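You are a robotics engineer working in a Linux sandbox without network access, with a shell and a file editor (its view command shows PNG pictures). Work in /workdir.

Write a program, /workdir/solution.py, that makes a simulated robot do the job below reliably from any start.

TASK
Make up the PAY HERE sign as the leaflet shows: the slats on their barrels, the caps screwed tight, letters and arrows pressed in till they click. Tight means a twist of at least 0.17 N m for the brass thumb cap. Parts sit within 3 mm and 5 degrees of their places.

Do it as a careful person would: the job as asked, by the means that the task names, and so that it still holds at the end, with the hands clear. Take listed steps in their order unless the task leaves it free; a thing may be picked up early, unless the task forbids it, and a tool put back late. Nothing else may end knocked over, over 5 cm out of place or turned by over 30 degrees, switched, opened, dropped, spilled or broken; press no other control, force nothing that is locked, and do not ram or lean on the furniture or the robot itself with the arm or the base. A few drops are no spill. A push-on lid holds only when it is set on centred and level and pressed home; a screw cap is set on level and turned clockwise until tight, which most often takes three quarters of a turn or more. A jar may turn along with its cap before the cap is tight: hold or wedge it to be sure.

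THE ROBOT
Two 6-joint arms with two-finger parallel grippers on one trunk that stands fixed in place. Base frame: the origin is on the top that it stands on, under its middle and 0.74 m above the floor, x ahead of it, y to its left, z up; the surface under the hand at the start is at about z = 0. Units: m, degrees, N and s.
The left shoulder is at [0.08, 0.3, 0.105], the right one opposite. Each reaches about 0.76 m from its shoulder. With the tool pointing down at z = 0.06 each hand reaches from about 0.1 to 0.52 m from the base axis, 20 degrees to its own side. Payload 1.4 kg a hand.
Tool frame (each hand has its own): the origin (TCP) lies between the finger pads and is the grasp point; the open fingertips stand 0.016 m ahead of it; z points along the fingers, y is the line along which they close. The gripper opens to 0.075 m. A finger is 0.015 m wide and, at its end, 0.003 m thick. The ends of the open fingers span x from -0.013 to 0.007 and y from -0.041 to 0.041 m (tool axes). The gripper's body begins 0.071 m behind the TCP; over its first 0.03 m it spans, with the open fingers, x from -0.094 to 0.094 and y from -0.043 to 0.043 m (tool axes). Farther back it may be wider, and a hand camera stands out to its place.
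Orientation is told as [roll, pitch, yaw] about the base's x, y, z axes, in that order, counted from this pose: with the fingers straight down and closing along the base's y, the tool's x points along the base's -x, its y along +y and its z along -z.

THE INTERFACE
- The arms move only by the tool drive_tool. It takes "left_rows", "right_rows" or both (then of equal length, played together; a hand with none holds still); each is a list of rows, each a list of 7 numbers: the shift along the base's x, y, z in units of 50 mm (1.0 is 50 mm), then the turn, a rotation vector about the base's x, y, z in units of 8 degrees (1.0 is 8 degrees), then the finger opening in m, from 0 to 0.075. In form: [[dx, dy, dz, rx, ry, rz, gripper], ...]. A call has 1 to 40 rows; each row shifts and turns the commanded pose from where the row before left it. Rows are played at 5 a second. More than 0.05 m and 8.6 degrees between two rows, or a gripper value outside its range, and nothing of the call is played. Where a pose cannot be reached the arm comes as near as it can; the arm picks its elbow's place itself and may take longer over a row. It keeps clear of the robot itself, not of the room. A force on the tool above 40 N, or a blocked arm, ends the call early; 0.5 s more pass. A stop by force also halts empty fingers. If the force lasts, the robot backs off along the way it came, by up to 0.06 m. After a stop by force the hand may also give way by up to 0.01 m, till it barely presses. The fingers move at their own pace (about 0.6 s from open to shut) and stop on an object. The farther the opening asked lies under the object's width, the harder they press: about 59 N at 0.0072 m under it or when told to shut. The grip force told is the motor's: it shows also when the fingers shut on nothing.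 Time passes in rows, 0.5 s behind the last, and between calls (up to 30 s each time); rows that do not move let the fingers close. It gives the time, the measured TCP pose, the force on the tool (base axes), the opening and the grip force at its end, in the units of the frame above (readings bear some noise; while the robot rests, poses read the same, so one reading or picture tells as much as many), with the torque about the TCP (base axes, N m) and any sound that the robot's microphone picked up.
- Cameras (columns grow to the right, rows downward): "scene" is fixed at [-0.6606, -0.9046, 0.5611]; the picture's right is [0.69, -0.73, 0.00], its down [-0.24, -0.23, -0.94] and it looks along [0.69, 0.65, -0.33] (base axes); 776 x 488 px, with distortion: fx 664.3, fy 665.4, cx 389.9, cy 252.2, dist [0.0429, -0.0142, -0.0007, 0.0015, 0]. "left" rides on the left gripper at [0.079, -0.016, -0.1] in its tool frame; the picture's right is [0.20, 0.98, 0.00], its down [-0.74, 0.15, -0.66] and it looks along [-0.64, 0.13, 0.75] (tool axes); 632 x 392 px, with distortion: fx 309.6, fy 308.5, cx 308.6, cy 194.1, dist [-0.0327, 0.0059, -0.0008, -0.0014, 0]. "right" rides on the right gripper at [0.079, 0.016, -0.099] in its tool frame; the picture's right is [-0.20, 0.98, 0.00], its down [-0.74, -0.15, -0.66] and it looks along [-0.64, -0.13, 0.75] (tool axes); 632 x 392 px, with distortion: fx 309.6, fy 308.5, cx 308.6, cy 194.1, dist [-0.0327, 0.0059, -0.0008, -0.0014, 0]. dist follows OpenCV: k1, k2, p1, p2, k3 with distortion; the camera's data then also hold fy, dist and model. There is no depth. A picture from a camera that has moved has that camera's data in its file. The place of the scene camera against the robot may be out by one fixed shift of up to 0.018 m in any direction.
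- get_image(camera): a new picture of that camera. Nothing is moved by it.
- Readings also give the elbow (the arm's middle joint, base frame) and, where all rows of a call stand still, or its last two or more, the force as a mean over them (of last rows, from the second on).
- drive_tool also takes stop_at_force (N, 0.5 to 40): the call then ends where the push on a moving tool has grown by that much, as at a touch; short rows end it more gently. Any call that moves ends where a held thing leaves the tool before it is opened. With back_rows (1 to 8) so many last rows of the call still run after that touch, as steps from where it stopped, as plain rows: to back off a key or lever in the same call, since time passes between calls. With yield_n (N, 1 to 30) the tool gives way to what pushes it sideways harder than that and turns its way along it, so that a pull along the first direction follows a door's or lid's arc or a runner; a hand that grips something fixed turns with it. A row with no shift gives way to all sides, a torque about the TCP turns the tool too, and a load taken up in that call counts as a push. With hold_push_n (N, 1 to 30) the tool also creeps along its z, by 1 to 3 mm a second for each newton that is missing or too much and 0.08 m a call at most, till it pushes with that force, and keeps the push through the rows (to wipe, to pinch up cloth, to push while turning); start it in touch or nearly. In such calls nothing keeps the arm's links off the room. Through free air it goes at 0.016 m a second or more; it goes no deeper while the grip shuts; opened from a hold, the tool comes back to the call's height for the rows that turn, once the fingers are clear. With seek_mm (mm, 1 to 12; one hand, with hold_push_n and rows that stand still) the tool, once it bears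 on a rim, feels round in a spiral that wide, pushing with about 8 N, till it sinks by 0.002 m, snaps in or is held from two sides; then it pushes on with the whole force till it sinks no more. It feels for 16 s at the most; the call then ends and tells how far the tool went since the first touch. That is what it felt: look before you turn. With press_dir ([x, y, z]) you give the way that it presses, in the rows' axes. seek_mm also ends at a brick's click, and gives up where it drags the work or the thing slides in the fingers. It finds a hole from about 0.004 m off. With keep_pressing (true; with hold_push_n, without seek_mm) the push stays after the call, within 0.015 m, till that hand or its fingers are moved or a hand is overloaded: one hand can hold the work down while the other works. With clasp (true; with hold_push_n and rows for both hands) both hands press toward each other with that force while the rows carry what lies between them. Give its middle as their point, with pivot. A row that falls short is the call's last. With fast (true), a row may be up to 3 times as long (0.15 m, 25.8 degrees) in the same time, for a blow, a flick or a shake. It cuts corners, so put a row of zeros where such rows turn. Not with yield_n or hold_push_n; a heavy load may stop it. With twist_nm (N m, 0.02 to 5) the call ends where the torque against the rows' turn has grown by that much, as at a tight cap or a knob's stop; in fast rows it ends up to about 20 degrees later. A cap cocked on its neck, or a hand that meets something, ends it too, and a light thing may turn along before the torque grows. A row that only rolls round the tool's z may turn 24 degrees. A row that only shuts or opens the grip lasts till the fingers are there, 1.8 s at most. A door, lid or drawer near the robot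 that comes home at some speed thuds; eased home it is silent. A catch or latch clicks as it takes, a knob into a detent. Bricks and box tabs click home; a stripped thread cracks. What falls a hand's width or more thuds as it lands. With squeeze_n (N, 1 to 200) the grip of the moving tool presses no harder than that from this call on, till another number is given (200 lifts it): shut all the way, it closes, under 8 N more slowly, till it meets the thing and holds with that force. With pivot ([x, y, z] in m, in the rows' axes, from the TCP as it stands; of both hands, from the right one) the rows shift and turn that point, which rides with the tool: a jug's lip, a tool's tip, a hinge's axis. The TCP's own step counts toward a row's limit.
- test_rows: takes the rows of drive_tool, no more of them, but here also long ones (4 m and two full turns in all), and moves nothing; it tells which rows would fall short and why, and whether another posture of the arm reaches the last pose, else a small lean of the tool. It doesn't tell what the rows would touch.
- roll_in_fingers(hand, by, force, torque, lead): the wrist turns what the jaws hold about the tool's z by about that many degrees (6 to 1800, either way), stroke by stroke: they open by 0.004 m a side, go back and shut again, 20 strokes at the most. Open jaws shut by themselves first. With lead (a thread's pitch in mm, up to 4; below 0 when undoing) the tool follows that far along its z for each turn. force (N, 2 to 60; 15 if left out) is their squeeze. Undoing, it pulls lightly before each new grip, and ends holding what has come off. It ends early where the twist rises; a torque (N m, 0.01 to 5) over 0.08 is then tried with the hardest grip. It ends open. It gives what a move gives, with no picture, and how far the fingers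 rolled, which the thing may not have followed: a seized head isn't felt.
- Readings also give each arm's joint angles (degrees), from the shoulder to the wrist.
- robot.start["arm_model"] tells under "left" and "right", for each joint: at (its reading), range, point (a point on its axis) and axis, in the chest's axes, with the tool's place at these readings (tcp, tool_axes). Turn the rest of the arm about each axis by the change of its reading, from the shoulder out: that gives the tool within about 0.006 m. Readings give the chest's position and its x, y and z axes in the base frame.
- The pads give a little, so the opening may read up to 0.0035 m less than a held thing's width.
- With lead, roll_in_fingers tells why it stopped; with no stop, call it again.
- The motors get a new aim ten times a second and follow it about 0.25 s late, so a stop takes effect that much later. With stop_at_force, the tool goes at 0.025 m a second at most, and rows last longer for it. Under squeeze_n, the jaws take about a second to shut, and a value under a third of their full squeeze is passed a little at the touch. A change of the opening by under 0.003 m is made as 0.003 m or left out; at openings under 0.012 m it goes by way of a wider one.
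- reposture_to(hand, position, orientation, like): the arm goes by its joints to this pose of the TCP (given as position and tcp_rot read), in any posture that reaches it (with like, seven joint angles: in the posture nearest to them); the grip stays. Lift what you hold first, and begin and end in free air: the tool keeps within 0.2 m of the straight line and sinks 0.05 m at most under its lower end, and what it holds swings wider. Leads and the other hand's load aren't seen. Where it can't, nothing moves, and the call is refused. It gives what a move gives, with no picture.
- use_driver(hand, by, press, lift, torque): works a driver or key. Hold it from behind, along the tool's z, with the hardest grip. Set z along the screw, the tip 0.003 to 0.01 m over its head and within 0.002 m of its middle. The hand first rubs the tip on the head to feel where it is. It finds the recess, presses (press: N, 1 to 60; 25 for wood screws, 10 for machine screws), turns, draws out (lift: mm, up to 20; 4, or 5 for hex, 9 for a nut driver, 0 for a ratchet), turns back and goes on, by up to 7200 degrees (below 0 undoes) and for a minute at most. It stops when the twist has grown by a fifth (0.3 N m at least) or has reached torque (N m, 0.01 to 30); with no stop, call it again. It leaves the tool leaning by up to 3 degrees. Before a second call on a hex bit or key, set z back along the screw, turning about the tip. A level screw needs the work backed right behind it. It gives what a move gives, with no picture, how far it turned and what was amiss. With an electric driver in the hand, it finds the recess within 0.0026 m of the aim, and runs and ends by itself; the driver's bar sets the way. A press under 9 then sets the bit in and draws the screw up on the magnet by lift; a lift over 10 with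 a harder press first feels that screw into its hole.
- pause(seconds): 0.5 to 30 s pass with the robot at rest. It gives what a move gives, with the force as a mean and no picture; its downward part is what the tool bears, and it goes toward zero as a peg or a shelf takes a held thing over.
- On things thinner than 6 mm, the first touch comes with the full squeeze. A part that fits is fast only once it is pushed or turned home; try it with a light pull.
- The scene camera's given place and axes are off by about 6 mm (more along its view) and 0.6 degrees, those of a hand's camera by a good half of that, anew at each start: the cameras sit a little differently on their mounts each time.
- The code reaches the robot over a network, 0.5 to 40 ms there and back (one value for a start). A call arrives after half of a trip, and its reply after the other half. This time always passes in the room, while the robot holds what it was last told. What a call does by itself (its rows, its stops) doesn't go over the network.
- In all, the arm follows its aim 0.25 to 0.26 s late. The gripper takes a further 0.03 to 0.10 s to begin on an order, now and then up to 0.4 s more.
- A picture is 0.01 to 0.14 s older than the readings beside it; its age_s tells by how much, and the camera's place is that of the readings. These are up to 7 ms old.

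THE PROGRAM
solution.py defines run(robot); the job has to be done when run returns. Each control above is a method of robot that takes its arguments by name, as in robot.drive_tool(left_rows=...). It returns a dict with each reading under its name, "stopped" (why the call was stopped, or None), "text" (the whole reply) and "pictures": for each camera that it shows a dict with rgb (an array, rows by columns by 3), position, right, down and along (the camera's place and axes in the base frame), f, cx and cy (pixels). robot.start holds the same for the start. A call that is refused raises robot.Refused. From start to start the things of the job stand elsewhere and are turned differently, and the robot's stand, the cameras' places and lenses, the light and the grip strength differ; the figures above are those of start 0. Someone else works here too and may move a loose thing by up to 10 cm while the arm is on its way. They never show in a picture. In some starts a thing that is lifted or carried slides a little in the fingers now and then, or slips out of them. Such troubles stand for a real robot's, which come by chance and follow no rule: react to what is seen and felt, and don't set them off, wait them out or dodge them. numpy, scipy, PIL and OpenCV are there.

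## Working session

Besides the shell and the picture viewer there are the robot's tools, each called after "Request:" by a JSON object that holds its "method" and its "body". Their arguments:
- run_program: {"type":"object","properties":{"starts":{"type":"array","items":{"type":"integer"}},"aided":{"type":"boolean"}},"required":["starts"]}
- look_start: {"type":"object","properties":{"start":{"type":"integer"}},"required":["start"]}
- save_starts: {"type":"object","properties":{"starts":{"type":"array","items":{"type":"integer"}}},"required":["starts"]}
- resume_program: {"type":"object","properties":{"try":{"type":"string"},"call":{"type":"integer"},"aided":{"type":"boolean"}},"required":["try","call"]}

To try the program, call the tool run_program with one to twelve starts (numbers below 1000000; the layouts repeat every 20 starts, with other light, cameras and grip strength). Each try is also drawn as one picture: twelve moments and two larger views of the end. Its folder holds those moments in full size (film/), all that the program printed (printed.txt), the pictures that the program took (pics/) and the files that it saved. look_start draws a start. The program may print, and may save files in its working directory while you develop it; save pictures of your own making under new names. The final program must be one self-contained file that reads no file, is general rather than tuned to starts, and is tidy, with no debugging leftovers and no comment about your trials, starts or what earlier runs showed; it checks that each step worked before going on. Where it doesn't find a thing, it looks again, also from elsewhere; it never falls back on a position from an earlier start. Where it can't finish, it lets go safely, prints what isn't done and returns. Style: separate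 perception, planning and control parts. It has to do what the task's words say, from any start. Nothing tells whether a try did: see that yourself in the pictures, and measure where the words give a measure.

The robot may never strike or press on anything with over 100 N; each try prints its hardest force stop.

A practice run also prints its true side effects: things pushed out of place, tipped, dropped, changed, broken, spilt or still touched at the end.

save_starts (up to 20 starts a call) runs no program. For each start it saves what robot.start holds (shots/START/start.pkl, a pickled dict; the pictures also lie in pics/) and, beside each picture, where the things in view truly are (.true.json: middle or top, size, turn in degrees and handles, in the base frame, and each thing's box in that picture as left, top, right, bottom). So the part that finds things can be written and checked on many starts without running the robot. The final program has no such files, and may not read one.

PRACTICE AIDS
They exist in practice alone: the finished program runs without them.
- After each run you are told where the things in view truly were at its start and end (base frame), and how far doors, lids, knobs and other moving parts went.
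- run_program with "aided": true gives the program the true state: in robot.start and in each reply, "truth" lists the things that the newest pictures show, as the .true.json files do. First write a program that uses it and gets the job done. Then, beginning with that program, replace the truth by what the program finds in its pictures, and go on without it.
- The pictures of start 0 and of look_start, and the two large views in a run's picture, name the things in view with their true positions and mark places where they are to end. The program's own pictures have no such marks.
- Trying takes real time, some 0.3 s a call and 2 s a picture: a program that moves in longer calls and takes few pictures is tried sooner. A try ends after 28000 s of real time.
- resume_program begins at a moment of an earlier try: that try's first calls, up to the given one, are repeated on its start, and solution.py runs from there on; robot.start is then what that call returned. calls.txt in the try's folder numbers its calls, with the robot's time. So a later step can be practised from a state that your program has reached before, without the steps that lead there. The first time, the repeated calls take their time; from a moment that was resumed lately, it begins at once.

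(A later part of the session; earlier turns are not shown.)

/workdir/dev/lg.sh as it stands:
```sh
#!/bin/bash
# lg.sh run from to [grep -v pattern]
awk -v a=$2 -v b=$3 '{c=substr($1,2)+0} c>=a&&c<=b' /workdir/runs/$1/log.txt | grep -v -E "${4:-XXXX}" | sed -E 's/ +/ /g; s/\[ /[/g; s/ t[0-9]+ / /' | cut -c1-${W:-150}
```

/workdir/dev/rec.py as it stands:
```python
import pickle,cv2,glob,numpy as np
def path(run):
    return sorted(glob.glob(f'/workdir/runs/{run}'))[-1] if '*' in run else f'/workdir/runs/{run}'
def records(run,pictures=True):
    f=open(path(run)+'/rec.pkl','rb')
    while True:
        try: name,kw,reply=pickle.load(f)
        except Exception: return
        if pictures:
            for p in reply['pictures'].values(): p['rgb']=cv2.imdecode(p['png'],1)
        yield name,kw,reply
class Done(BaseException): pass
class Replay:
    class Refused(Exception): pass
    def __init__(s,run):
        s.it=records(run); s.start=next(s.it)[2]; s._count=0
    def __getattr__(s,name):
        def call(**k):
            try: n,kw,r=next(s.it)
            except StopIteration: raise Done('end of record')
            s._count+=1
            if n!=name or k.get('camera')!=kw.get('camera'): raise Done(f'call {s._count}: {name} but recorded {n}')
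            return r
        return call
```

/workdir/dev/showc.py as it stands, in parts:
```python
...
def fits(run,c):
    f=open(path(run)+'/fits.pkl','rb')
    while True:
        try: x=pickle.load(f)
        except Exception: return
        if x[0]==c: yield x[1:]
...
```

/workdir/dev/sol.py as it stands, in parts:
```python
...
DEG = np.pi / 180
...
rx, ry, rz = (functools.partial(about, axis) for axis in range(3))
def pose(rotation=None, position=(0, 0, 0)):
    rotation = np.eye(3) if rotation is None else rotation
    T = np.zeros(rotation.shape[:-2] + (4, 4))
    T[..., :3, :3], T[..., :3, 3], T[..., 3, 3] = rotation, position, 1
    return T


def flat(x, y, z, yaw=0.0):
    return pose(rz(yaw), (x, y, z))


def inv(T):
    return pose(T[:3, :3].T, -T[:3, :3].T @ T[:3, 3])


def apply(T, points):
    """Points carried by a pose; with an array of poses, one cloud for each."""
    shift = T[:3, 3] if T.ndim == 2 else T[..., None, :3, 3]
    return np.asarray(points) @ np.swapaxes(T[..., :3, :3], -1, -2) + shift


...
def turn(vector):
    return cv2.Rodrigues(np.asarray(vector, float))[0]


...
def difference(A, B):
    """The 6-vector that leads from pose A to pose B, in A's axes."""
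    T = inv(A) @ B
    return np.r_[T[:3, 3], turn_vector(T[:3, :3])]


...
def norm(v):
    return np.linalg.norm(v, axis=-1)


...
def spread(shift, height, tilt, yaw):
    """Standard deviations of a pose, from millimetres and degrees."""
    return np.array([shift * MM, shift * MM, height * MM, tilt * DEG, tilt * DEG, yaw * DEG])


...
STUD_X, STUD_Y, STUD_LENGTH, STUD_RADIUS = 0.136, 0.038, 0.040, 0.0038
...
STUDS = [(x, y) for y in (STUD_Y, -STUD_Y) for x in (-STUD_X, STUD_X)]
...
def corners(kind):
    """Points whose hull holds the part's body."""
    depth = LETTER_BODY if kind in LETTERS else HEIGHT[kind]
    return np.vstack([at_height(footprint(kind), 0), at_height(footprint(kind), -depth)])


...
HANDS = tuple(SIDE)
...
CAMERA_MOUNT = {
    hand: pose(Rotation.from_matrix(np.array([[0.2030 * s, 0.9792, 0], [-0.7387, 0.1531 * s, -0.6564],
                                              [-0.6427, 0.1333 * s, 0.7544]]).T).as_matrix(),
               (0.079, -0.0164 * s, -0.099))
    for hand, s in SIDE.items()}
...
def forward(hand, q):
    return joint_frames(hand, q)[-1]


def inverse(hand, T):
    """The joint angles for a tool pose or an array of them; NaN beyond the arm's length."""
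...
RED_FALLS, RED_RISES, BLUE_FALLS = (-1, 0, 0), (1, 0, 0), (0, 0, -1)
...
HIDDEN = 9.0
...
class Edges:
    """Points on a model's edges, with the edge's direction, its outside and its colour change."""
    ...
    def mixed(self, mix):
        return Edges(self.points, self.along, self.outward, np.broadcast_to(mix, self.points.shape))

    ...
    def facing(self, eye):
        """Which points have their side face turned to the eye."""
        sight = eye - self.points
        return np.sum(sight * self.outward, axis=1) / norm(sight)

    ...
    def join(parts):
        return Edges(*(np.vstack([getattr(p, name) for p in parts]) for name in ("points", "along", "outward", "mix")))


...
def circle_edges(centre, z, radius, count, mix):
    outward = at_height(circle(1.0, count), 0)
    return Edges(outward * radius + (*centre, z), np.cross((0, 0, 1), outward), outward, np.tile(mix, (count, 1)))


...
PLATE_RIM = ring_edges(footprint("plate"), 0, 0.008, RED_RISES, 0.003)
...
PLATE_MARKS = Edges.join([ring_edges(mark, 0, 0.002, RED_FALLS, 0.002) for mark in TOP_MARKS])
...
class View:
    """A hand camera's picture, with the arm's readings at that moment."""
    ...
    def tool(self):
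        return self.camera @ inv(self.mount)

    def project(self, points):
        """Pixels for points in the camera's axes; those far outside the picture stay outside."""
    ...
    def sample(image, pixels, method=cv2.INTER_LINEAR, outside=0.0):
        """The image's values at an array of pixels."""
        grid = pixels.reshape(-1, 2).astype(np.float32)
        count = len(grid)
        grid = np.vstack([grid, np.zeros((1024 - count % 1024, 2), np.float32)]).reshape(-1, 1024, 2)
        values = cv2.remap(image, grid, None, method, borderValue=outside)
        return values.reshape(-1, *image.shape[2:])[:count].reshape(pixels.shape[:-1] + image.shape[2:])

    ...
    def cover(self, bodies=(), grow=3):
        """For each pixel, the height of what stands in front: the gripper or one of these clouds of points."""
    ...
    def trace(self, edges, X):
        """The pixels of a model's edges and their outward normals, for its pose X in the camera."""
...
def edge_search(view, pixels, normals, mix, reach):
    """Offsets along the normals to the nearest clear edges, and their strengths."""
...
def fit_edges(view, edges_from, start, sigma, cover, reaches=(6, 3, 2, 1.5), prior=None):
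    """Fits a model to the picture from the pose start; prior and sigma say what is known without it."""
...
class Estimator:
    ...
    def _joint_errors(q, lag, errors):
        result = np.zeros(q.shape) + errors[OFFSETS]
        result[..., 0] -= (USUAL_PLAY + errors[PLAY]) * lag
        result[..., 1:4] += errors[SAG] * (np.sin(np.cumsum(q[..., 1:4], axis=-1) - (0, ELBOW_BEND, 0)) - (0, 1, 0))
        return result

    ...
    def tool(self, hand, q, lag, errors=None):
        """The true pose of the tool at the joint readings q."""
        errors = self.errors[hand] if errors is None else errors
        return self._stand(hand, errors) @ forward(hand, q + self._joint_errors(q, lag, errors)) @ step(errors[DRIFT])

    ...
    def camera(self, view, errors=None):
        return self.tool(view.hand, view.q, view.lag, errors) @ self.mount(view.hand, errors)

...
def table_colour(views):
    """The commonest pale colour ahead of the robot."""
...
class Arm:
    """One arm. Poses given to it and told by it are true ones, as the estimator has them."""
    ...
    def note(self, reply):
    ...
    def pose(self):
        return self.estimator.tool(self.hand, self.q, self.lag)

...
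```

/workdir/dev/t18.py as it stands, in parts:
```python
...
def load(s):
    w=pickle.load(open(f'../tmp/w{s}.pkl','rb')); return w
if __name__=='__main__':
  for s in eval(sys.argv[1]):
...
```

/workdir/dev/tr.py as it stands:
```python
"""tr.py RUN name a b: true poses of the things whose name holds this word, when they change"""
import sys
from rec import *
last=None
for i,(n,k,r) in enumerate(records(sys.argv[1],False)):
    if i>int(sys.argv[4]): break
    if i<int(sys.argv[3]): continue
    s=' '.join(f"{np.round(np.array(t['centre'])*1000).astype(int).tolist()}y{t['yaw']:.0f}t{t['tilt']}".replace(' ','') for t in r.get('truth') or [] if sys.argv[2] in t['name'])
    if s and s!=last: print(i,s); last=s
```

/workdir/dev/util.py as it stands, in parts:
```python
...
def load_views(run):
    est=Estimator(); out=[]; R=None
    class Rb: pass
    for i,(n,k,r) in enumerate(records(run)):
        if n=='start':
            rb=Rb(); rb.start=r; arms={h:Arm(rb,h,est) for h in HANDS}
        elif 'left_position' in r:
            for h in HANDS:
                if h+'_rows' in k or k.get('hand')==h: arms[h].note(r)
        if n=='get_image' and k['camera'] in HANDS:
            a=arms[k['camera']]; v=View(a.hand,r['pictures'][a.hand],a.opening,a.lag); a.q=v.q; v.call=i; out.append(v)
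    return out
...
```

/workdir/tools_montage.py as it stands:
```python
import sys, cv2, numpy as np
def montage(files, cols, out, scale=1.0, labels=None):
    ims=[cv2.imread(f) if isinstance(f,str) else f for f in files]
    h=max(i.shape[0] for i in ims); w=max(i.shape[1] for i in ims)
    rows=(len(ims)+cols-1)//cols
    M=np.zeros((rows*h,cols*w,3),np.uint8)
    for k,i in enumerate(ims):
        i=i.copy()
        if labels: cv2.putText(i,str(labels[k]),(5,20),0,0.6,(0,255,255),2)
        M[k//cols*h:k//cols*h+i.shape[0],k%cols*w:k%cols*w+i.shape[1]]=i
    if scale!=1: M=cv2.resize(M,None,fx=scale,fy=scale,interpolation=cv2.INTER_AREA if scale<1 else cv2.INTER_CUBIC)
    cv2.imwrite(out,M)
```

Request:
{"method": "resume_program", "body": {"try": "012_start4", "call": 108}}

```text
start 4: the program ran to its end; ended at 150 s after 9 calls; force stops 0; side effects: none; picture: runs/013_start4/film.png
truly, at the start (base frame, m): brass barrel middle [0.44, -0.314, 0.01], turned -87.0 degrees; brass barrel middle [0.452, -0.012, 0.01], turned -14.0 degrees; brass barrel middle [0.39, -0.209, 0.01], turned 1.0 degrees; brass barrel middle [0.302, -0.142, 0.01], turned 109.0 degrees; oak slat middle [0.328, 0.423, 0.006], turned 0.0 degrees; walnut slat middle [0.241, -0.049, 0.006], turned 174.0 degrees; brass thumb cap middle [0.047, -0.117, 0.007], turned -124.0 degrees; brass thumb cap middle [0.317, -0.301, 0.007], turned -65.0 degrees; brass thumb cap middle [0.424, 0.107, 0.007], turned 80.0 degrees; brass thumb cap middle [0.493, -0.081, 0.007], turned 120.0 degrees; red arrow middle [0.481, 0.615, 0.01], turned -179.0 degrees; p-shaped letter middle [0.392, 0.341, 0.01], turned 15.0 degrees; a-shaped letter middle [0.124, 0.589, 0.009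], turned 171.0 degrees; y-shaped letter middle [0.207, 0.72, 0.009], turned -45.0 degrees; red arrow middle [0.554, 0.448, 0.01], turned -172.0 degrees; h-shaped letter middle [0.399, 0.23, 0.01], turned -102.0 degrees
truly, at the end (base frame, m): brass barrel middle [0.44, -0.314, 0.01], turned -87.0 degrees; brass barrel middle [0.452, -0.012, 0.01], turned -14.0 degrees; brass barrel middle [0.303, 0.064, 0.028], turned 23.0 degrees; brass barrel middle [0.228, 0.064, 0.028], turned 124.0 degrees; walnut slat middle [0.241, -0.049, 0.006], turned 174.0 degrees; brass thumb cap middle [0.047, -0.117, 0.007], turned -124.0 degrees; brass thumb cap middle [0.317, -0.301, 0.007], turned -65.0 degrees; brass thumb cap middle [0.424, 0.107, 0.007], turned 80.0 degrees; brass thumb cap middle [0.493, -0.081, 0.007], turned 120.0 degrees; red arrow middle [0.481, 0.615, 0.01], turned -179.0 degrees; p-shaped letter middle [0.392, 0.341, 0.01], turned 15.0 degrees; a-shaped letter middle [0.124, 0.589, 0.009], turned 171.0 degrees; y-shaped letter middle [0.207, 0.72, 0.009], turned -45.0 degrees; h-shaped letter middle [0.399, 0.23, 0.01], turned -102.0 degrees; e-shaped letter middle [0.355, 0.698, 0.01], turned -89.0 degrees; r-shaped letter middle [0.032, 0.431, 0.01], turned -15.0 degrees
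every row is in reach
[0.44, -0.024, 0.0758] [7.7, -3.1, -113.7] [45.2, 53.6, 0.0, 37.7, 80.4, 90.0, -68.4] [-1.6, 2.3, -1.0] [-0.1, -0.09, 0.01] []
[0.4467, -0.0301, 0.0712] [8.6, -3.4, -114.2] [45.1, 55.5, 0.0, 35.4, 79.8, 89.9, -68.9] [-3.0, 3.3, -2.1] [-0.16, -0.19, 0.01] []
[0.4537, -0.0362, 0.067] [9.8, -3.9, -114.3] [45.0, 57.3, 0.0, 33.0, 79.1, 89.9, -68.9] [-2.0, 2.8, -1.9] [-0.23, -0.26, -0.02] []
[0.4533, -0.0352, 0.0633] [9.3, -3.7, -114.2] [45.0, 57.7, 0.0, 33.1, 79.2, 89.9, -68.9] [-1.8, 0.2, 0.4] [-0.2, -0.19, 0.02] []
[0.4692, -0.0505, 0.0591] [12.9, -5.0, -114.5] [44.9, 60.9, 0.0, 28.5, 76.8, 89.9, -69.0] [-6.5, 5.7, -3.2] [-0.48, -0.53, 0.0] []
[0.4759, -0.0576, 0.0548] [14.3, -5.6, -114.6] [44.9, 62.7, 0.0, 26.2, 75.8, 89.9, -69.0] [-4.7, 3.7, -3.2] [-0.56, -0.57, -0.01] []
```

```bash
cd /workdir/dev && python3 - <<'E'
from util import *
est=Estimator()
for i,(n,k,r) in enumerate(records('012_start4',False)):
    if i in (108,110):
        p=r['pictures']['left']; p['rgb']=cv2.imdecode(p['png'],1)
        v=View('left',p,0.034); v.white=np.float32([120,115,110])
        v.mount=CAMERA_MOUNT['left']
        T=flat(0.241,-0.049,0.012,174*DEG)
        best=None
        for dp in np.arange(-4,15,1.0):
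          for d2 in (-3,0,3):
            q=v.q+np.array([0,d2,0,dp,0,0])*DEG; cam=forward('left',q)@v.mount
            for yaw in (0,np.pi):
                X=inv(cam)@T@pose(rz(yaw))
                f=fit_edges(v,functools.partial(model_edges,'walnut'),X,spread(15,15,4,4),v.cover(),(14,10,6,4,3,2,1.5))
                if f and (best is None or f.found*f.count>best[0]): best=(f.found*f.count,f,yaw)
        f=best[1]; cam=T@pose(rz(best[2]))@inv(f.X); tool=cam@inv(v.mount)
        print(i,'found',f.found,f.count,'read q',v.q/DEG,'true q',inverse('left',tool)/DEG,'tcp',tool[:3,3]*1000,'read',v.tool[:3,3]*1000)
    if i>110: break
E
python3 -c "
import cv2,glob
fs=sorted(glob.glob('/workdir/runs/013_start4/pics/*scene*.png')); print(fs[-1]); im=cv2.imread(fs[-1]); cv2.imwrite('/workdir/tmp/a.png',cv2.resize(im[20:330,200:650],None,fx=2.5,fy=2.5,interpolation=cv2.INTER_CUBIC))"
```

```text
108 found 0.9534883720930233 82 read q [-45.28  52.67  39.36  80.64   0.11  68.26] true q [-42.97  55.4   34.26  87.31  -1.3   70.94] tcp [437.27   0.22  74.75] read [435.07 -20.16  76.05]
110 found 0.6515151515151515 43 read q [-44.95  60.86  25.3   74.6    0.03  69.3 ] true q [-44.65  58.37  32.53  81.62   4.66  68.83] tcp [458.01 -16.73  63.13] read [482.34 -63.28  77.85]
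/workdir/runs/013_start4/pics/137_scene.png
```

View /workdir/tmp/a.png

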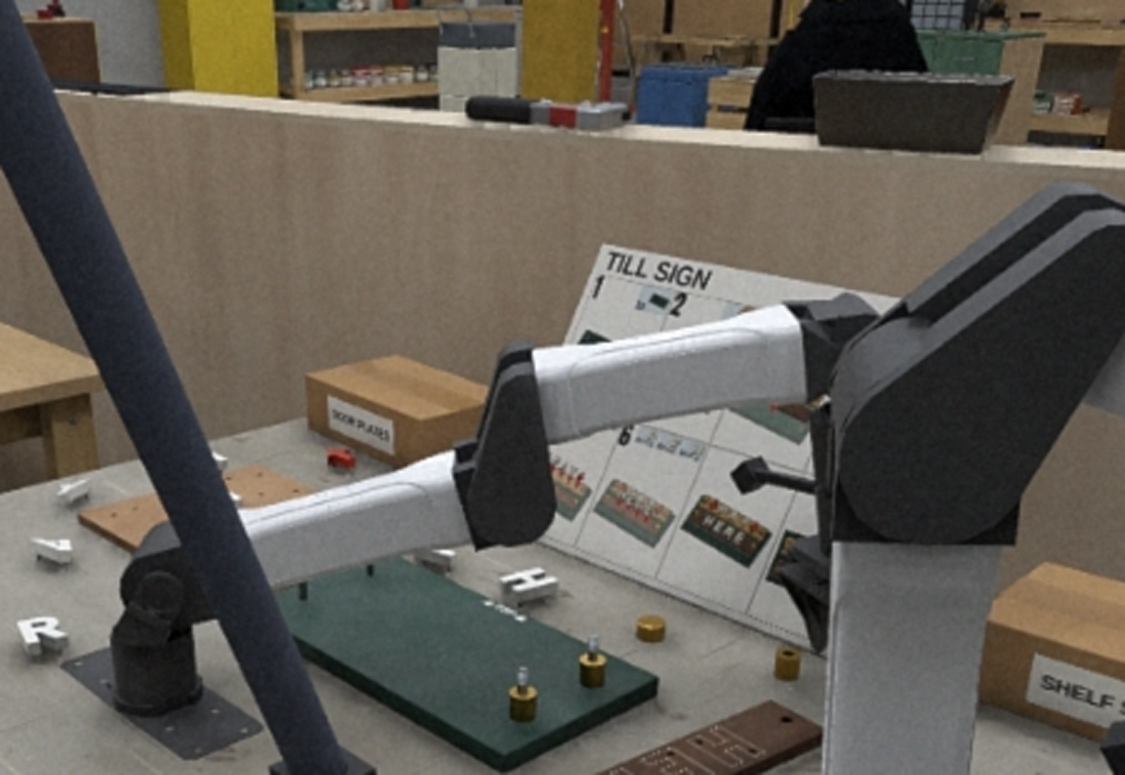

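```bash
cd /workdir/dev && cat t5.py | head -30; python3 - <<'E'
from util import *
import pickle
for s in range(20):
    w=pickle.load(open(f'/workdir/tmp/w{s}.pkl','rb'))
    w=w if isinstance(w,World) else w[0]
    print(s,*[np.round(w.estimator._joint_errors(np.array([0,50,40,80,0,0])*DEG,0,w.estimator.errors[h])/DEG,1) for h in HANDS])
E
```

```text
from util import *
import time,pickle,sol
sol._LOG['file']=open('/dev/null','w')
for s in eval(sys.argv[1]):
    V=[v for v in load_views(f'{"007" if s<10 else "011"}_start{s}')]; w=World(); t=time.time(); w.set_out(V); G=gauge(w,s); line=f'{s} {time.time()-t:.0f}s plate {yaw_of(w.estimator.poses["plate"])/DEG:.0f}'
    pickle.dump(w,open(f'../tmp/w{s}.pkl','wb'))
    for k,n in NEEDED.items():
        if k in SLATS: continue
        P=[p for p in w.loose if p.kind==k]; line+=f' | {k}'+(f' **{len(P)}/{n}**' if len(P)!=n else '')
        for p in P:
            T=G@p.pose; c=apply(T,(0,0,-HEIGHT[k]/2)); tr=[t for t in truth(s) if kind_of(t['name'])==k and norm(t['centre'][:2]-c[:2])<0.02]
            line+=f' {p.quality:.2f}'+((f'({norm(tr[0]["centre"]-c)*1000:.0f}'+(f',{wrap(yaw_of(T)-tr[0]["yaw"]*DEG)/DEG:.0f}°' if k in LETTERS else '')+(f',t{tilt_of(T)/DEG:.0f}/{tr[0]["tilt"]}' if k in LEAN else '')+')') if tr else (f'@{c[:2]}' if len(P)!=n else '(?)'))
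    print(line,flush=True)
0 [ 0.5  0.1  0.4 -1.5 -2.1  1.8] [-0.1  0.8 -0.  -2.5  1.3  0.2]
1 [-0.4  0.7  0.2  1.4 -1.1 -0.5] [ 0.7  0.5  0.3  1.3 -3.7  1.2]
2 [-0.   1.   0.1  0.2  0.  -2.6] [ 0.4 -0.2  0.2 -3.6  0.1 -0.2]
3 [-0.4  0.2  0.3  0.8  1.1 -0.3] [ 0.6  0.6  0.4  1.2 -1.2 -1.6]
4 [-0.   0.3  0.6  4.7 -0.7  1.2] [ 0.2  1.3  0.1  1.  -0.3  2.4]
5 [ 0.   0.5  0.  -0.9 -0.3 -1.6] [-0.3  0.7  0.2  1.1  1.1  3.9]
6 [ 0.3  0.8  0.3  0.4 -1.9  1.8] [ 0.1  0.4  0.2 -2.2  0.6  1.1]
7 [-0.1  0.7 -0.1  0.6 -1.1  0.2] [-0.2  0.4  0.6  4.3 -0.2 -1.5]
8 [-0.1 -0.1 -0.  -3.   1.1  0.9] [ 0.3  0.4  0.  -3.5  0.6  1.6]
9 [ 0.   0.4  0.1 -0.3 -1.  -1.9] [-0.2  0.6  0.4  1.6  0.9  0.2]
10 [-0.2 -0.   0.4  2.5  4.  -3.1] [ 0.5  0.4  0.1 -0.8  1.7 -0.4]
11 [-0.3 -0.1  0.6  2.3  1.1 -1.2] [ 0.4 -0.   0.6  2.8 -1.5 -0.6]
12 [ 0.1  0.6  0.5  1.5 -0.6 -3.5] [ 0.3  0.9  0.1 -1.3 -0.   0.1]
13 [-0.1  0.7 -0.1 -1.5 -0.9 -0.9] [-0.   1.   0.6  1.1  0.3 -1.4]
14 [-0.1  0.2  0.  -3.3 -0.8 -0.8] [ 0.1  0.7  0.2 -1.2 -0.9  1.2]
15 [ 0.1 -0.1  0.3 -0.5 -1.3 -0.6] [ 0.2  0.8  0.  -0.6 -1.1  0. ]
16 [ 0.5  0.3 -0.2 -1.9 -2.3  1.1] [-0.2  0.2  0.  -3.5  1.2 -1. ]
17 [-0.   0.9  0.4  2.1  0.3  0.5] [ 0.   1.   0.3  1.9  1.6 -2.2]
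18 [ 0.  -0.2  0.1 -2.6  0.1  3.8] [-0.2  1.2  0.4  3.2  1.  -3.7]
19 [-0.3 -0.1  0.1 -2.9  0.3  0.4] [ 0.5  1.1  0.4  2.4 -1.4 -0. ]
```

```bash
cd /workdir/dev && python3 - <<'E'
import sys,glob
from rec import *
from sol import *
np.set_printoptions(precision=1,suppress=True,linewidth=200)
for s in (4,7,1,0):
  prev={}; out={h:[] for h in HANDS}
  for i,(n,k,r) in enumerate(records(f'012_start{s}',False)):
    for h in HANDS:
        if n=='start' or n=='drive_tool':
            a=Arm.__new__(Arm); a.hand=h; a.q=None; a.lag=0; a.note(r)
            if h+'_rows' in k and not r['stopped'] and 'reach' not in r['text']:
                T=prev[h].copy()
                for row in k[h+'_rows']: T=pose(turn(np.array(row[3:6])*8*DEG)@T[:3,:3],T[:3,3]+np.array(row[:3])*0.05)
                q=inverse(h,T)/DEG
                if q[3]>82.5 and len(k[h+'_rows'])>4: out[h].append((round(q[3]),round(q[4]),round(q[5]),round(a.q[3]/DEG-q[3],1),round(float(norm(a.moment[:2])),1)))
            prev[h]=a.read
  for h in HANDS: print(s,h,' '.join('%d/%d/%d:%.1f(%.1f)'%x for x in sorted(set(out[h]),key=lambda x:(x[0],x[2]))[-14:]))
E
```

```text
4 left 85/-35/-55:-3.4(0.2) 85/-35/-55:-1.4(0.2) 85/-35/-55:0.1(0.1) 85/0/0:-1.0(0.0) 85/0/0:0.2(0.0) 85/35/55:-0.5(0.0) 85/35/110:-3.9(0.4) 85/35/110:-3.7(0.4) 85/35/110:-3.7(0.3) 85/35/110:-3.5(0.3) 85/35/110:-3.6(0.3) 85/35/110:-3.7(0.2) 85/35/110:-0.5(0.0) 86/36/59:0.6(0.0)
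4 right 85/-35/-110:-0.9(0.0) 85/-35/-110:0.6(0.0) 85/-35/-110:0.3(0.0) 85/-35/-110:1.5(0.0) 85/-35/-110:0.1(0.1) 85/-35/-110:0.4(0.0) 85/-35/-110:0.7(0.0) 85/-35/-110:0.2(0.0) 85/-35/-55:1.1(0.0) 85/35/55:0.5(0.0) 85/35/55:-0.1(0.0) 85/35/55:1.5(0.1) 85/35/55:0.9(0.0) 85/35/110:-1.2(0.0)
7 left 83/35/110:0.4(0.1) 83/35/110:-0.9(0.0) 85/-35/-110:0.3(0.1) 85/-35/-110:-0.9(0.0) 85/-35/-110:0.1(0.1) 85/-1/-77:2.0(0.1) 85/-35/-55:0.7(0.0) 85/4/73:-0.2(0.0) 85/3/74:-2.2(0.0) 85/0/100:-0.1(0.0) 85/35/110:0.4(0.0) 85/35/110:-0.1(0.1) 85/35/110:-0.1(0.0) 85/35/110:-0.9(0.0)
7 right 85/-35/-110:-3.8(0.3) 85/-35/-55:0.5(0.1) 85/0/0:0.6(0.1) 85/0/0:0.1(0.0) 85/0/0:-3.4(0.2) 85/35/55:-3.9(0.3) 85/35/55:-3.8(0.3) 85/35/55:-3.7(0.3) 85/35/110:-3.1(0.4) 85/35/110:-0.1(0.0) 85/35/110:-2.3(0.3) 85/35/110:-1.7(0.0) 85/35/110:-3.2(0.1) 85/35/110:-3.4(0.3)
1 left 83/35/110:-0.4(0.0) 83/35/110:-0.3(0.0) 83/35/110:-0.5(0.1) 85/-35/-110:-0.3(0.0) 85/-35/-110:0.3(0.0) 85/-35/-110:0.1(0.0) 85/-35/-55:-0.2(0.0) 85/-35/-55:-0.4(0.0) 85/-35/-55:1.8(0.0) 85/-35/-55:0.1(0.1) 85/35/110:-0.4(0.1) 85/35/110:-0.6(0.0) 85/35/110:0.6(0.0) 85/35/110:0.3(0.0)
1 right 85/-35/-110:-1.4(0.0) 85/-35/-110:0.0(0.0) 85/-35/-110:0.4(0.1) 85/-35/-110:0.1(0.0) 85/-35/-110:-0.2(0.0) 85/-35/-110:0.5(0.1) 85/-35/-110:-0.7(0.0) 85/-35/-110:-0.8(0.0) 85/-35/-110:0.5(0.0) 85/-35/-110:0.2(0.0) 85/35/55:-0.4(0.0) 85/35/110:0.8(0.0) 85/35/110:-0.9(0.1) 85/35/110:1.2(0.1)
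0 left 83/35/110:-0.7(0.0) 83/35/110:0.2(0.0) 83/35/110:-0.1(0.0) 83/35/110:-0.6(0.1) 83/35/110:-0.4(0.0) 83/35/110:0.9(0.0) 83/35/110:0.3(0.0) 83/35/110:-0.3(0.0) 85/-35/-110:-0.6(0.0) 85/-35/-110:-0.3(0.0) 85/-35/-110:-0.9(0.0) 85/-35/-110:0.4(0.0) 85/-35/-110:0.8(0.0) 85/35/110:-0.2(0.1)
0 right 83/0/0:-0.6(0.0) 83/35/55:0.2(0.0) 83/35/55:0.3(0.1) 83/35/55:-0.0(0.0) 83/0/99:-0.8(0.0) 85/-35/-110:0.9(0.1) 85/-35/-110:0.1(0.0) 85/-35/-110:0.5(0.0) 85/-1/99:-0.6(0.0) 85/35/110:-0.2(0.0) 85/35/110:-1.2(0.1) 85/35/110:-0.1(0.0) 85/35/110:0.6(0.1) 85/35/110:0.9(0.0)
```

```bash
cd /workdir && X='track|in_fingers|SEARCH|route|feel'; echo 1; dev/lg.sh 012_start1 274 282 'route'; echo 2;  dev/lg.sh 012_start2 262 345 "$X|measured|hover" | cut -c1-125; echo 8; dev/lg.sh 012_start8 495 550 "$X|measured|hover" | cut -c1-125
```

```text
1
c277 track oak (1.0, 0.18, 36) sur 4
c277 track walnut (1.0, 0.24, 35) sur 2
c277 track plate (0.54, 0.24, 26) sur 23
c277 in_fingers cap (1.0, 4) None None
c277 feel cap [-0.1 -0. 0.1 0. -0. 0. ] w 23.90
c277 hover [-0.4 -0.1 0.2 0. 0. 0.1]
c278 sunk? [0.5 -0.2 -2.6 -0.1 -0.3 -0.1] [-2.6] F [1.6 0.2 3. ]
c279 sunk? [0.7 0.4 -3.1 -0.3 -0.2 0.1] [-3.1] F [-1.8 -0.4 0.7]
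c280 sunk? [0.6 0.1 -3.3 -0.2 -0.3 0.3] [-3.3] F [1.5 1.2 2.9]
c280 stroke -213.00 28.00
c281 turned 212.93 height 4.26 [0.2 0.9 4.2 -0.8 -0.9] M [11. 28. 3.] F [1.5 -0.3 1.8]
c282 track plate (1.0, 0.37, 66) sur 5
c282 in_fingers cap (0.38, 34) (0.68, 35) [4.4 -1.2 -4. 0.8 -11.8 -0.3]
c282 SETBACK the cap does not sit in the fingers as it should
2
c270 at grasp [0.2 -0.5 0.4 0.1 -0. 0.1] F [-1. 1.8 0.3]
c271 gripped 23.80 of 25.00 [0.3 -0.8 0.4 0.2 0. 0.1] F [-0.7 0.2 0.8]
c280 sunk? [-0.1 1. -3.4 0.1 -0.1 0.1] [-3.4] F [0.8 0. 1.7]
c280 stroke -213.00 23.00
c281 turned 212.76 height 4.26 [0.1 -0.2 3.7 0. -0.1] M [-11. -3. 6.] F [0.3 -0.7 0.5]
c282 seen 4.46
c288 turned 235.85 height 3.83 [0.3 0.6 4.1 -0.3 -0.8] M [-2. -1. 5.] F [0.3 -0.8 1.7]
c296 turned 235.25 height 2.92 [-0.7 -0. 1.9 0.5 -0.3] M [-11. -2. 6.] F [-0.8 -0.6 0.8]
c302 turned 235.67 height 2.09 [-0.6 0.2 2.1 0.1 -0.3] M [20. 9. 0.] F [0.6 -0.4 0.2]
c308 turned 235.59 height 1.59 [-0.5 -0.1 1.7 -0.2 -0.3] M [-4. -3. 9.] F [0.5 -0.3 1.6]
c313 turned 234.91 height 0.32 [-0.8 0.2 1. 0.1 -0.4] M [-8. -7. 3.] F [0.1 0.2 0.3]
c321 turned 60.51 height 1.59 [-0.4 -0.8 0.7 -0.8 0.3] M [-11. -3. -1.] F [-1.4 0. 0.1]
c322 seen 0.77
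c323 twist -41.62 -39.48 [-16. -1. 19.] F [-1.1 2.1 0.5]
c324 twist -45.62 -42.98 [10. 4. 21.] F [-1.2 0.8 1.3]
c325 twist -49.62 -46.38 [-2. 0. 36.] F [-0.9 0.5 0.8]
c326 twist -53.62 -49.78 [19. 5. 39.] F [-0.4 -0.1 2. ]
c328 PLAN cap [352. -189.6 14.5] slot 7 right cost 3.61 final tilt 0.00 w 25.00 
c339 at grasp [0. 0.3 0. -0.1 0.2 0.1] F [-0.9 -0.6 0.5]
c340 gripped 23.80 of 25.00 [-0. 0.3 -0.1 -0.1 0.2 0.1] F [-0.1 -0.9 0.6]
8
c507 sunk? [4.1 2.1 13.5 1.2 -0.2 0.2] [13.5] F [-0.4 -0.3 0.6]
c508 sunk? [-0.7 0.3 11.1 1.5 0.6 -0. ] [11.1] F [-1.8 -1.9 12.6]
c509 sunk? [-0.7 1. 11.1 1.5 0.5 0.6] [11.1] F [-1.9 -0.1 11.7]
c510 sunk? [-0.8 1.2 11.1 1.6 0.3 0.3] [11.1] F [-3.4 -0.3 12. ]
c524 sunk? [4.2 1.8 12.1 1.1 0.2 -0. ] [12.1] F [0. -0.4 1. ]
c525 sunk? [-0. 0.7 10.7 1.6 0.2 0.2] [10.7] F [-1.3 -0.7 10.7]
c526 sunk? [-0.4 0.5 10.7 1.5 0.1 -0. ] [10.7] F [-1.1 -0.7 12.2]
c527 sunk? [-0.3 0.8 10.5 1.6 0.3 0.3] [10.5] F [-2.5 -0.4 11.7]
c541 sunk? [1.9 0.5 4.8 0.3 0. -0.2] [4.8] F [-1.9 1.6 37. ]
c542 sunk? [1.9 0.9 4.6 0.7 -0.1 0.2] [4.6] F [-1.7 1.1 35.2]
c543 sunk? [1.7 1.3 4.5 0.8 -0.3 0.5] [4.5] F [-3.3 1.4 35.4]
c544 sunk? [1.4 1.2 4. 0.8 -0. -0. ] [4.] F [-4.4 0.1 34.7]
c550 SETBACK the plate is not where it was
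```

```bash
cd /workdir/dev && python3 showc.py 4 2.0 -1 012_start1:277,282 012_start2:282,322,286,294 012_start9:877,883 && python3 tr.py 012_start1 cap 276 283 | cut -c1-110; cd ..;  dev/lg.sh 012_start9 860 912 'track|in_fingers|SEARCH|route|feel|hover' | cut -c1-110
```

```text
no picture 012_start2 286
no picture 012_start2 294
276 [460,-142,7]y5t0 [136,-119,7]y-164t0 [352,286,68]y-103t2 [85,64,7]y13t0
278 [460,-142,7]y5t0 [136,-119,7]y-164t0 [353,286,62]y-103t0 [85,64,7]y13t0
281 [460,-142,7]y5t0 [136,-119,7]y-164t0 [353,286,61]y44t0 [85,64,7]y13t0
283 [460,-142,7]y5t0 [136,-119,7]y-164t0 [342,282,90]y44t5 [85,64,7]y13t0
c863 turned 250.45 height 0.51 [-1.7 1.1 -0.3 0.5 0.7] M [4. 10. 4.] F [1.2 -0.1 2.4]
c866 measured cap (0.74, 0.89, 7) [0.4 0.9 -0.1 0.2 1.5 -10.4]
c869 SAID stopped in row 6 (left hand): the torque grew by the amount asked; the commanded pose is now the mea
c869 turned 27.70 height 0.36 [0.1 -0.8 0.3 -0.1 0.3] M [5. -16. -2.] F [-0.2 -0.2 0. ]
c870 seen 1.07
c871 twist 46.29 48.07 [-1. -17. 15.] F [-1.3 0. 4.3]
c872 twist 42.29 44.73 [10. -16. 34.] F [-3.1 -1. 4.4]
c873 twist 38.29 41.13 [-3. 19. 31.] F [-0.4 0.8 4.3]
c875 PLAN cap [294.7 354. 32.9] slot 6 left cost 15.76 final tilt 0.00 w 25.00 
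c877 measured cap (0.47, 0.72, 25) [4.6 -0.8 -0. 0.7 0.2 -0.3]
c877 SETBACK the cap is not where it was
c881 PLAN cap [305.5 338. 63.9] slot 6 left cost 0.10 final tilt 0.00 w 25.00 
c883 measured cap (0.32, 0.87, 12) [1.5 -2.2 -0. -0.7 0.5 -0.5]
c883 SETBACK the cap is not where it was
c887 PLAN cap [305. 337.7 63.5] slot 6 left cost 0.09 final tilt 0.00 w 25.00 
c889 measured cap (0.38, 0.89, 21) [-2.5 0.1 1.6 -0.6 -0.9 4.3]
c889 SETBACK the cap is not where it was
c893 PLAN cap [304.6 334.8 63.4] slot 6 left cost 0.10 final tilt 0.00 w 25.00 
c895 measured cap (0.78, 0.89, 31) [1.5 -0.2 1.6 1.5 1.3 -9.4]
c897 measured cap (0.44, 0.89, 5) [0.1 -0.1 -1.4 -0.6 1.3 -6.8]
c897 SETBACK the cap is not where it was
c901 PLAN cap [305.3 337.4 63.4] slot 6 left cost 0.19 final tilt 0.00 w 25.00 
c903 measured cap (0.95, 0.87, 6) [1.3 -0.1 0.2 0.6 -1.1 0.1]
c905 measured cap (0.76, 0.89, 7) [-0.3 -0.2 1.1 -0.4 0. 3.6]
c911 at grasp [-0.3 -0.2 0.4 -0. 0. -0.3] F [-0.6 -0.1 -0.6]
c912 gripped 23.90 of 25.00 [0.4 0.1 1.5 -0.1 0.1 -0.2] F [1. -0.5 -0.4]
c912 stroke -148.00 98.00
```

View /workdir/tmp/a.png

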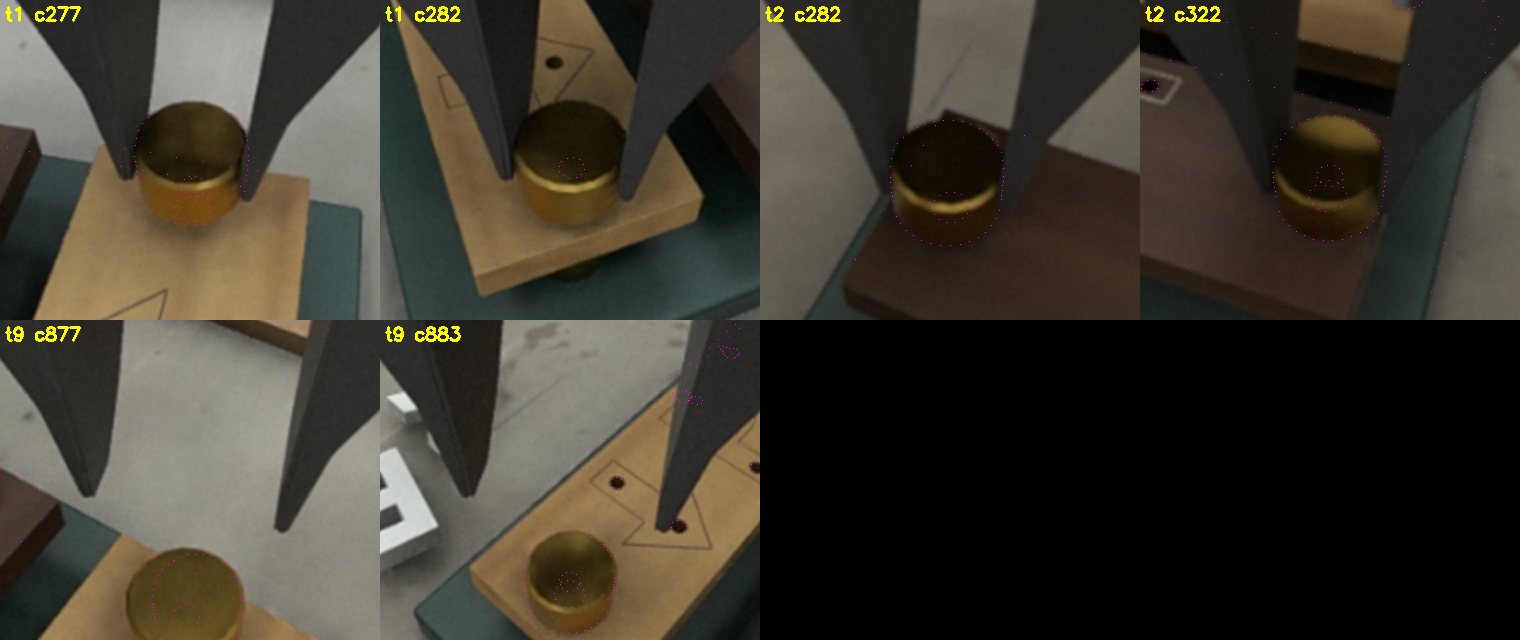

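```bash
cd /workdir/dev && cat > t10.py <<'E'
from util import *
import pickle
def fits_of(run):
    f=open(path(run)+'/fits.pkl','rb'); out={}
    while True:
        try: c,k,X=pickle.load(f)
        except Exception: return out
        out.setdefault(c,[]).append((k,X))
def some_views(run,calls):
    V=[]; op={h:0.075 for h in HANDS}
    for i,(n,k,r) in enumerate(records(run,False)):
        for h in HANDS: op[h]=r.get(h+'_width',op[h])
        if n=='get_image' and (i in calls or i<55):
            p=r['pictures'][k['camera']]; p['rgb']=cv2.imdecode(p['png'],1); v=View(k['camera'],p,op[k['camera']]); v.call=i; V.append(v)
        if i>max(calls): break
    white={h:table_colour([v for v in V if v.hand==h and v.call<55][:12]) for h in HANDS}
    for v in V: v.white=white[v.hand]
    return [v for v in V if v.call in calls]
if __name__=='__main__':
  rows=[]
  for s in range(10):
    run=f'012_start{s}'; F=fits_of(run); calls=[c for c in F if 55<c<190 and any(k=='plate' for k,_ in F[c])][::2]
    for v in some_views(run,calls):
        X=[X for k,X in F[v.call] if k=='plate'][0]; eye=inv(X)[:3,3]; cover=v.cover(grow=6); fa=PLATE_RIM.facing(eye)
        foot=replace(PLATE_RIM,points=PLATE_RIM.points-(0,0,0.018))
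        groups={'far':PLATE_RIM[fa<-0.01],'neartop':PLATE_RIM[fa>0.45].mixed((0,-1,0)),'midtop':PLATE_RIM[(fa>0.15)&(fa<0.45)].mixed((0,-1,0)),'foot':foot[fa>0.15],'foot0':foot[(fa>0.01)&(fa<0.15)],'marks':PLATE_MARKS,'stud':Edges.join([circle_edges(c,STUD_LENGTH,STUD_RADIUS-0.0009,12,BLUE_FALLS) for c in STUDS])}
        for g,e in groups.items():
            if not len(e): continue
            ins=apply(X,e.points); ok=v.sample(cover,v.project(ins),cv2.INTER_NEAREST,HIDDEN)<HIDDEN; e=e[ok]
            if not len(e): continue
            px,nm=v.trace(e,X); off,st=edge_search(v,px,nm,e.mix,4); ins=apply(X,e.points)
            dz=np.sum((v.project(apply(X,e.points+(0,0,0.001)))-px)*nm,axis=1)
            rows+=[(g,d,o,t,z) for d,o,t,z in zip(norm(ins),off,st,dz)]
  for g in groups:
    R=np.array([r[1:] for r in rows if r[0]==g]); line=g
    for a,b in ((0,.15),(.15,.22),(.22,.3),(.3,.6)):
        Q=R[(R[:,0]>a)&(R[:,0]<b)]
        if len(Q)>10:
            c=Q[:,2]>1.3; m=np.median(Q[c,1]); line+=f' | {len(Q)} st{np.median(Q[:,2]):.1f} off{m:.2f} met{np.mean(c&(abs(Q[:,1]-m)<0.9)):.2f}'+(f' z{np.median(Q[c,1]/Q[c,3]):.1f}' if 'foot' in g or 'top' in g else '')
    print(line)
E
python3 t10.py
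```

```text
far | 1325 st17.7 off-0.39 met0.90 | 1305 st21.6 off-0.38 met0.93 | 1039 st20.1 off-0.25 met0.84
neartop | 123 st10.4 off-0.05 met1.00 z0.1 | 134 st15.5 off-0.15 met0.98 z0.1 | 45 st17.2 off-0.21 met1.00 z0.2
midtop | 22 st7.3 off-1.84 met0.09 z2.4 | 500 st11.0 off-1.31 met0.75 z2.7 | 56 st10.7 off-1.04 met0.73 z2.8
foot | 565 st11.7 off-0.66 met0.75 z1.3 | 286 st14.2 off-1.16 met0.78 z1.5 | 67 st15.8 off-1.22 met1.00 z1.5
foot0 | 131 st10.6 off-0.65 met0.65 z5.1 | 114 st11.5 off-0.47 met0.64 z4.4 | 57 st11.1 off-0.42 met0.82 z3.0
marks | 317 st41.2 off-0.29 met0.88 | 508 st49.6 off-0.16 met0.92 | 303 st39.4 off0.09 met0.94
stud | 424 st1.2 off-0.06 met0.31 | 1174 st19.1 off0.04 met0.63 | 160 st15.3 off-0.24 met0.68 | 190 st9.8 off-0.28 met0.44
```

```bash
cd /workdir/dev && cat > t11.py <<'E'
from t10 import *
import os
if not os.path.exists('../tmp/pv.pkl'):
    D=[]
    for s in range(10):
        run=f'012_start{s}'; F=fits_of(run); calls=[c for c in F if 55<c<190 and any(k=='plate' for k,_ in F[c])][::3]
        D+=[(v,F[v.call]) for v in some_views(run,calls)]
    pickle.dump(D,open('../tmp/pv.pkl','wb'))
D=pickle.load(open('../tmp/pv.pkl','rb'))
def rounded(rim,z,inward,eye,r):
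    sight=eye-rim.points-(0,0,z); angle=np.arctan2(np.abs(np.sum(sight*rim.outward,axis=1)),sight[:,2])[:,None]
    return replace(rim,points=rim.points+(0,0,z)+r*((np.cos(angle)-1)*rim.outward+(1-np.sin(angle))*np.array([0,0,inward])))
def edges(eye,r,z):
    fa=PLATE_RIM.facing(eye)
    studs=[circle_edges(c,STUD_LENGTH,STUD_RADIUS-0.0009,12,BLUE_FALLS) for c in STUDS if norm(eye-(*c,STUD_LENGTH))<0.22]
    return Edges.join([rounded(PLATE_RIM,0,-1,eye,r)[fa<-0.01],rounded(PLATE_RIM,-z,1,eye,r)[fa>0.05],PLATE_RIM[fa>0.45].mixed((0,-1,0)),PLATE_MARKS]+studs)
for r,z in [(None,0),(0,.018),(0,.017),(.0005,.018),(.001,.018),(.0015,.018),(.001,.017),(.002,.018)]:
    o=[]
    for v,F in D:
        X=[X for k,X in F if k=='plate'][0]
        cover=v.cover([apply(v.camera@Y,corners(k))+(0,0,0) for k,Y in F if k=='barrel'],grow=5)
        f=fit_edges(v,functools.partial(model_edges,'plate') if r is None else functools.partial(edges,r=r,z=z),X,spread(2,2,0.7,0.7),cover,(4,3,2,1.5))
        if f: o.append((f.found,f.scatter,f.count,f.strain,*np.abs(difference(X,f.X)[:3])*1000))
    o=np.array(o); print(r,z,len(o),np.mean(o,axis=0),np.percentile(o[:,0],[2,10]))
E
python3 t11.py
```

```text
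None 0 72 [ 0.91  0.22 51.64  3.02  0.48  0.47  0.5 ] [0.67 0.78]
0 0.018 72 [ 0.92  0.24 59.78  8.43  1.3   1.03  0.95] [0.65 0.82]
0 0.017 72 [ 0.93  0.23 60.19  3.37  0.59  0.62  0.67] [0.69 0.85]
0.0005 0.018 72 [ 0.93  0.22 60.88  6.12  1.08  0.84  0.8 ] [0.68 0.85]
0.001 0.018 72 [ 0.94  0.2  61.53  4.2   0.86  0.7   0.77] [0.65 0.88]
0.0015 0.018 72 [ 0.94  0.19 61.68  2.6   0.71  0.58  0.71] [0.69 0.85]
0.001 0.017 72 [ 0.94  0.19 61.31  1.8   0.43  0.4   0.56] [0.67 0.87]
0.002 0.018 72 [ 0.95  0.18 62.14  1.71  0.56  0.48  0.73] [0.68 0.86]
```

```bash
cd /workdir/dev && python3 tr.py 012_start5 barrel 108 116; python3 tr.py 012_start6 walnut 160 170; cd ..; W=250 dev/lg.sh 012_start5 108 113 'track|in_f'; W=250 dev/lg.sh 012_start6 163 167 'track|in_f'; grep -h -B1 SLID runs/012_start*/log.txt | grep -v '^--' | cut -c1-130 | sed -E 's/ +/ /g' | head -24
```

```text
108 [352,286,28]y-71t0 [463,112,10]y127t0 [277,14,28]y158t0
112 [352,286,28]y-71t0 [461,112,10]y140t0 [277,14,28]y158t0
160 [275,-274,6]y178t0
164 [275,-274,24]y178t0
166 [273,-281,6]y175t0
c110 at grasp [0.5 0.2 0.4 -0.1 -0.3 0. ] F [-1. 0.9 0.4]
c111 gripped 18.50 of 20.00 [0.8 -0.3 0.5 0.1 -0.2 0.1] F [0.6 -0.8 1.3]
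c112 SAID stopped in row 4 (left hand): the held thing left the tool; the commanded pose is now the measured one STOP stopped in row 4 (left hand): the held thing left the tool; the commanded pose is now the measured one
c112 SETBACK the part slipped out of the fingers
c163 gripped 55.50 of 56.00 [0.4 0.2 0.6 0. 0.1 -0. ] F [0.5 -0.7 0.8]
c165 feel walnut [0.6 -0.2 0.3 -0.2 -0.2 -0. ] w 55.50
c165 route right spare -4.59
c166 SAID stopped in row 4 (right hand): the held thing left the tool; the commanded pose is now the measured one STOP stopped in row 4 (right hand): the held thing left the tool; the commanded pose is now the measured one
c166 SETBACK the part slipped out of the fingers
c210 t306 in_fingers oak (0.49, 73) (0.94, 1) [ 0.2 -0.1 6.2 0. -0.7 0.2]
c210 t306 feel oak [ 0.2 -0.1 6.2 0. -0.7 0.2] SLID w 55.10
c243 t342 in_fingers walnut (0.48, 92) (0.89, 1) [ 0.9 0. 5.5 0. -0.1 0.1]
c243 t342 feel walnut [ 0.9 0. 5.5 0. -0.1 0.1] SLID w 55.10
c468 t758 in_fingers cap (0.87, 16) (1.0, 9) [ 1.9 -0.2 -1.9 -0. -7.4 0. ]
c468 t758 feel cap [ 1.9 -0.2 -1.9 -0. -7.4 0. ] SLID w 23.80
c206 t290 in_fingers oak (0.47, 63) (0.98, 0) [ 0.1 -0. 5.3 0. 0.3 0.1]
c206 t290 feel oak [ 0.1 -0. 5.3 0. 0.3 0.1] SLID w 54.90
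c215 t274 in_fingers oak (0.98, 77) (0.96, 1) [ 0.9 -0.1 5.4 0.3 -0.4 -0.1]
c215 t274 feel oak [ 0.9 -0.1 5.4 0.3 -0.4 -0.1] SLID w 55.00
c482 t736 in_fingers cap (0.36, 11) (0.73, 9) [-7.1 0.3 3.9 0.4 31.7 -0.3]
c482 t736 feel cap [-7.1 0.3 3.9 0.4 31.7 -0.3] SLID w 23.60
c708 t1219 in_fingers cap (0.93, 53) (1.0, 2) [ 0.8 0.1 5.3 -0.1 -5.3 0. ]
c708 t1219 feel cap [ 0.8 0.1 5.3 -0.1 -5.3 0. ] SLID w 23.60
c190 t240 in_fingers oak (0.55, 49) (0.92, 0) [ 0.9 -0. 4.8 0.1 -0.1 0. ]
c190 t240 feel oak [ 0.9 -0. 4.8 0.1 -0.1 0. ] SLID w 55.20
c1183 t2109 in_fingers H (0.68, 70) (1.0, 3) [ -1.4 0.1 3. 0.6 -20.8 -0.3]
c1183 t2109 feel H [ -1.4 0.1 3. 0.6 -20.8 -0.3] SLID w 31.00
```

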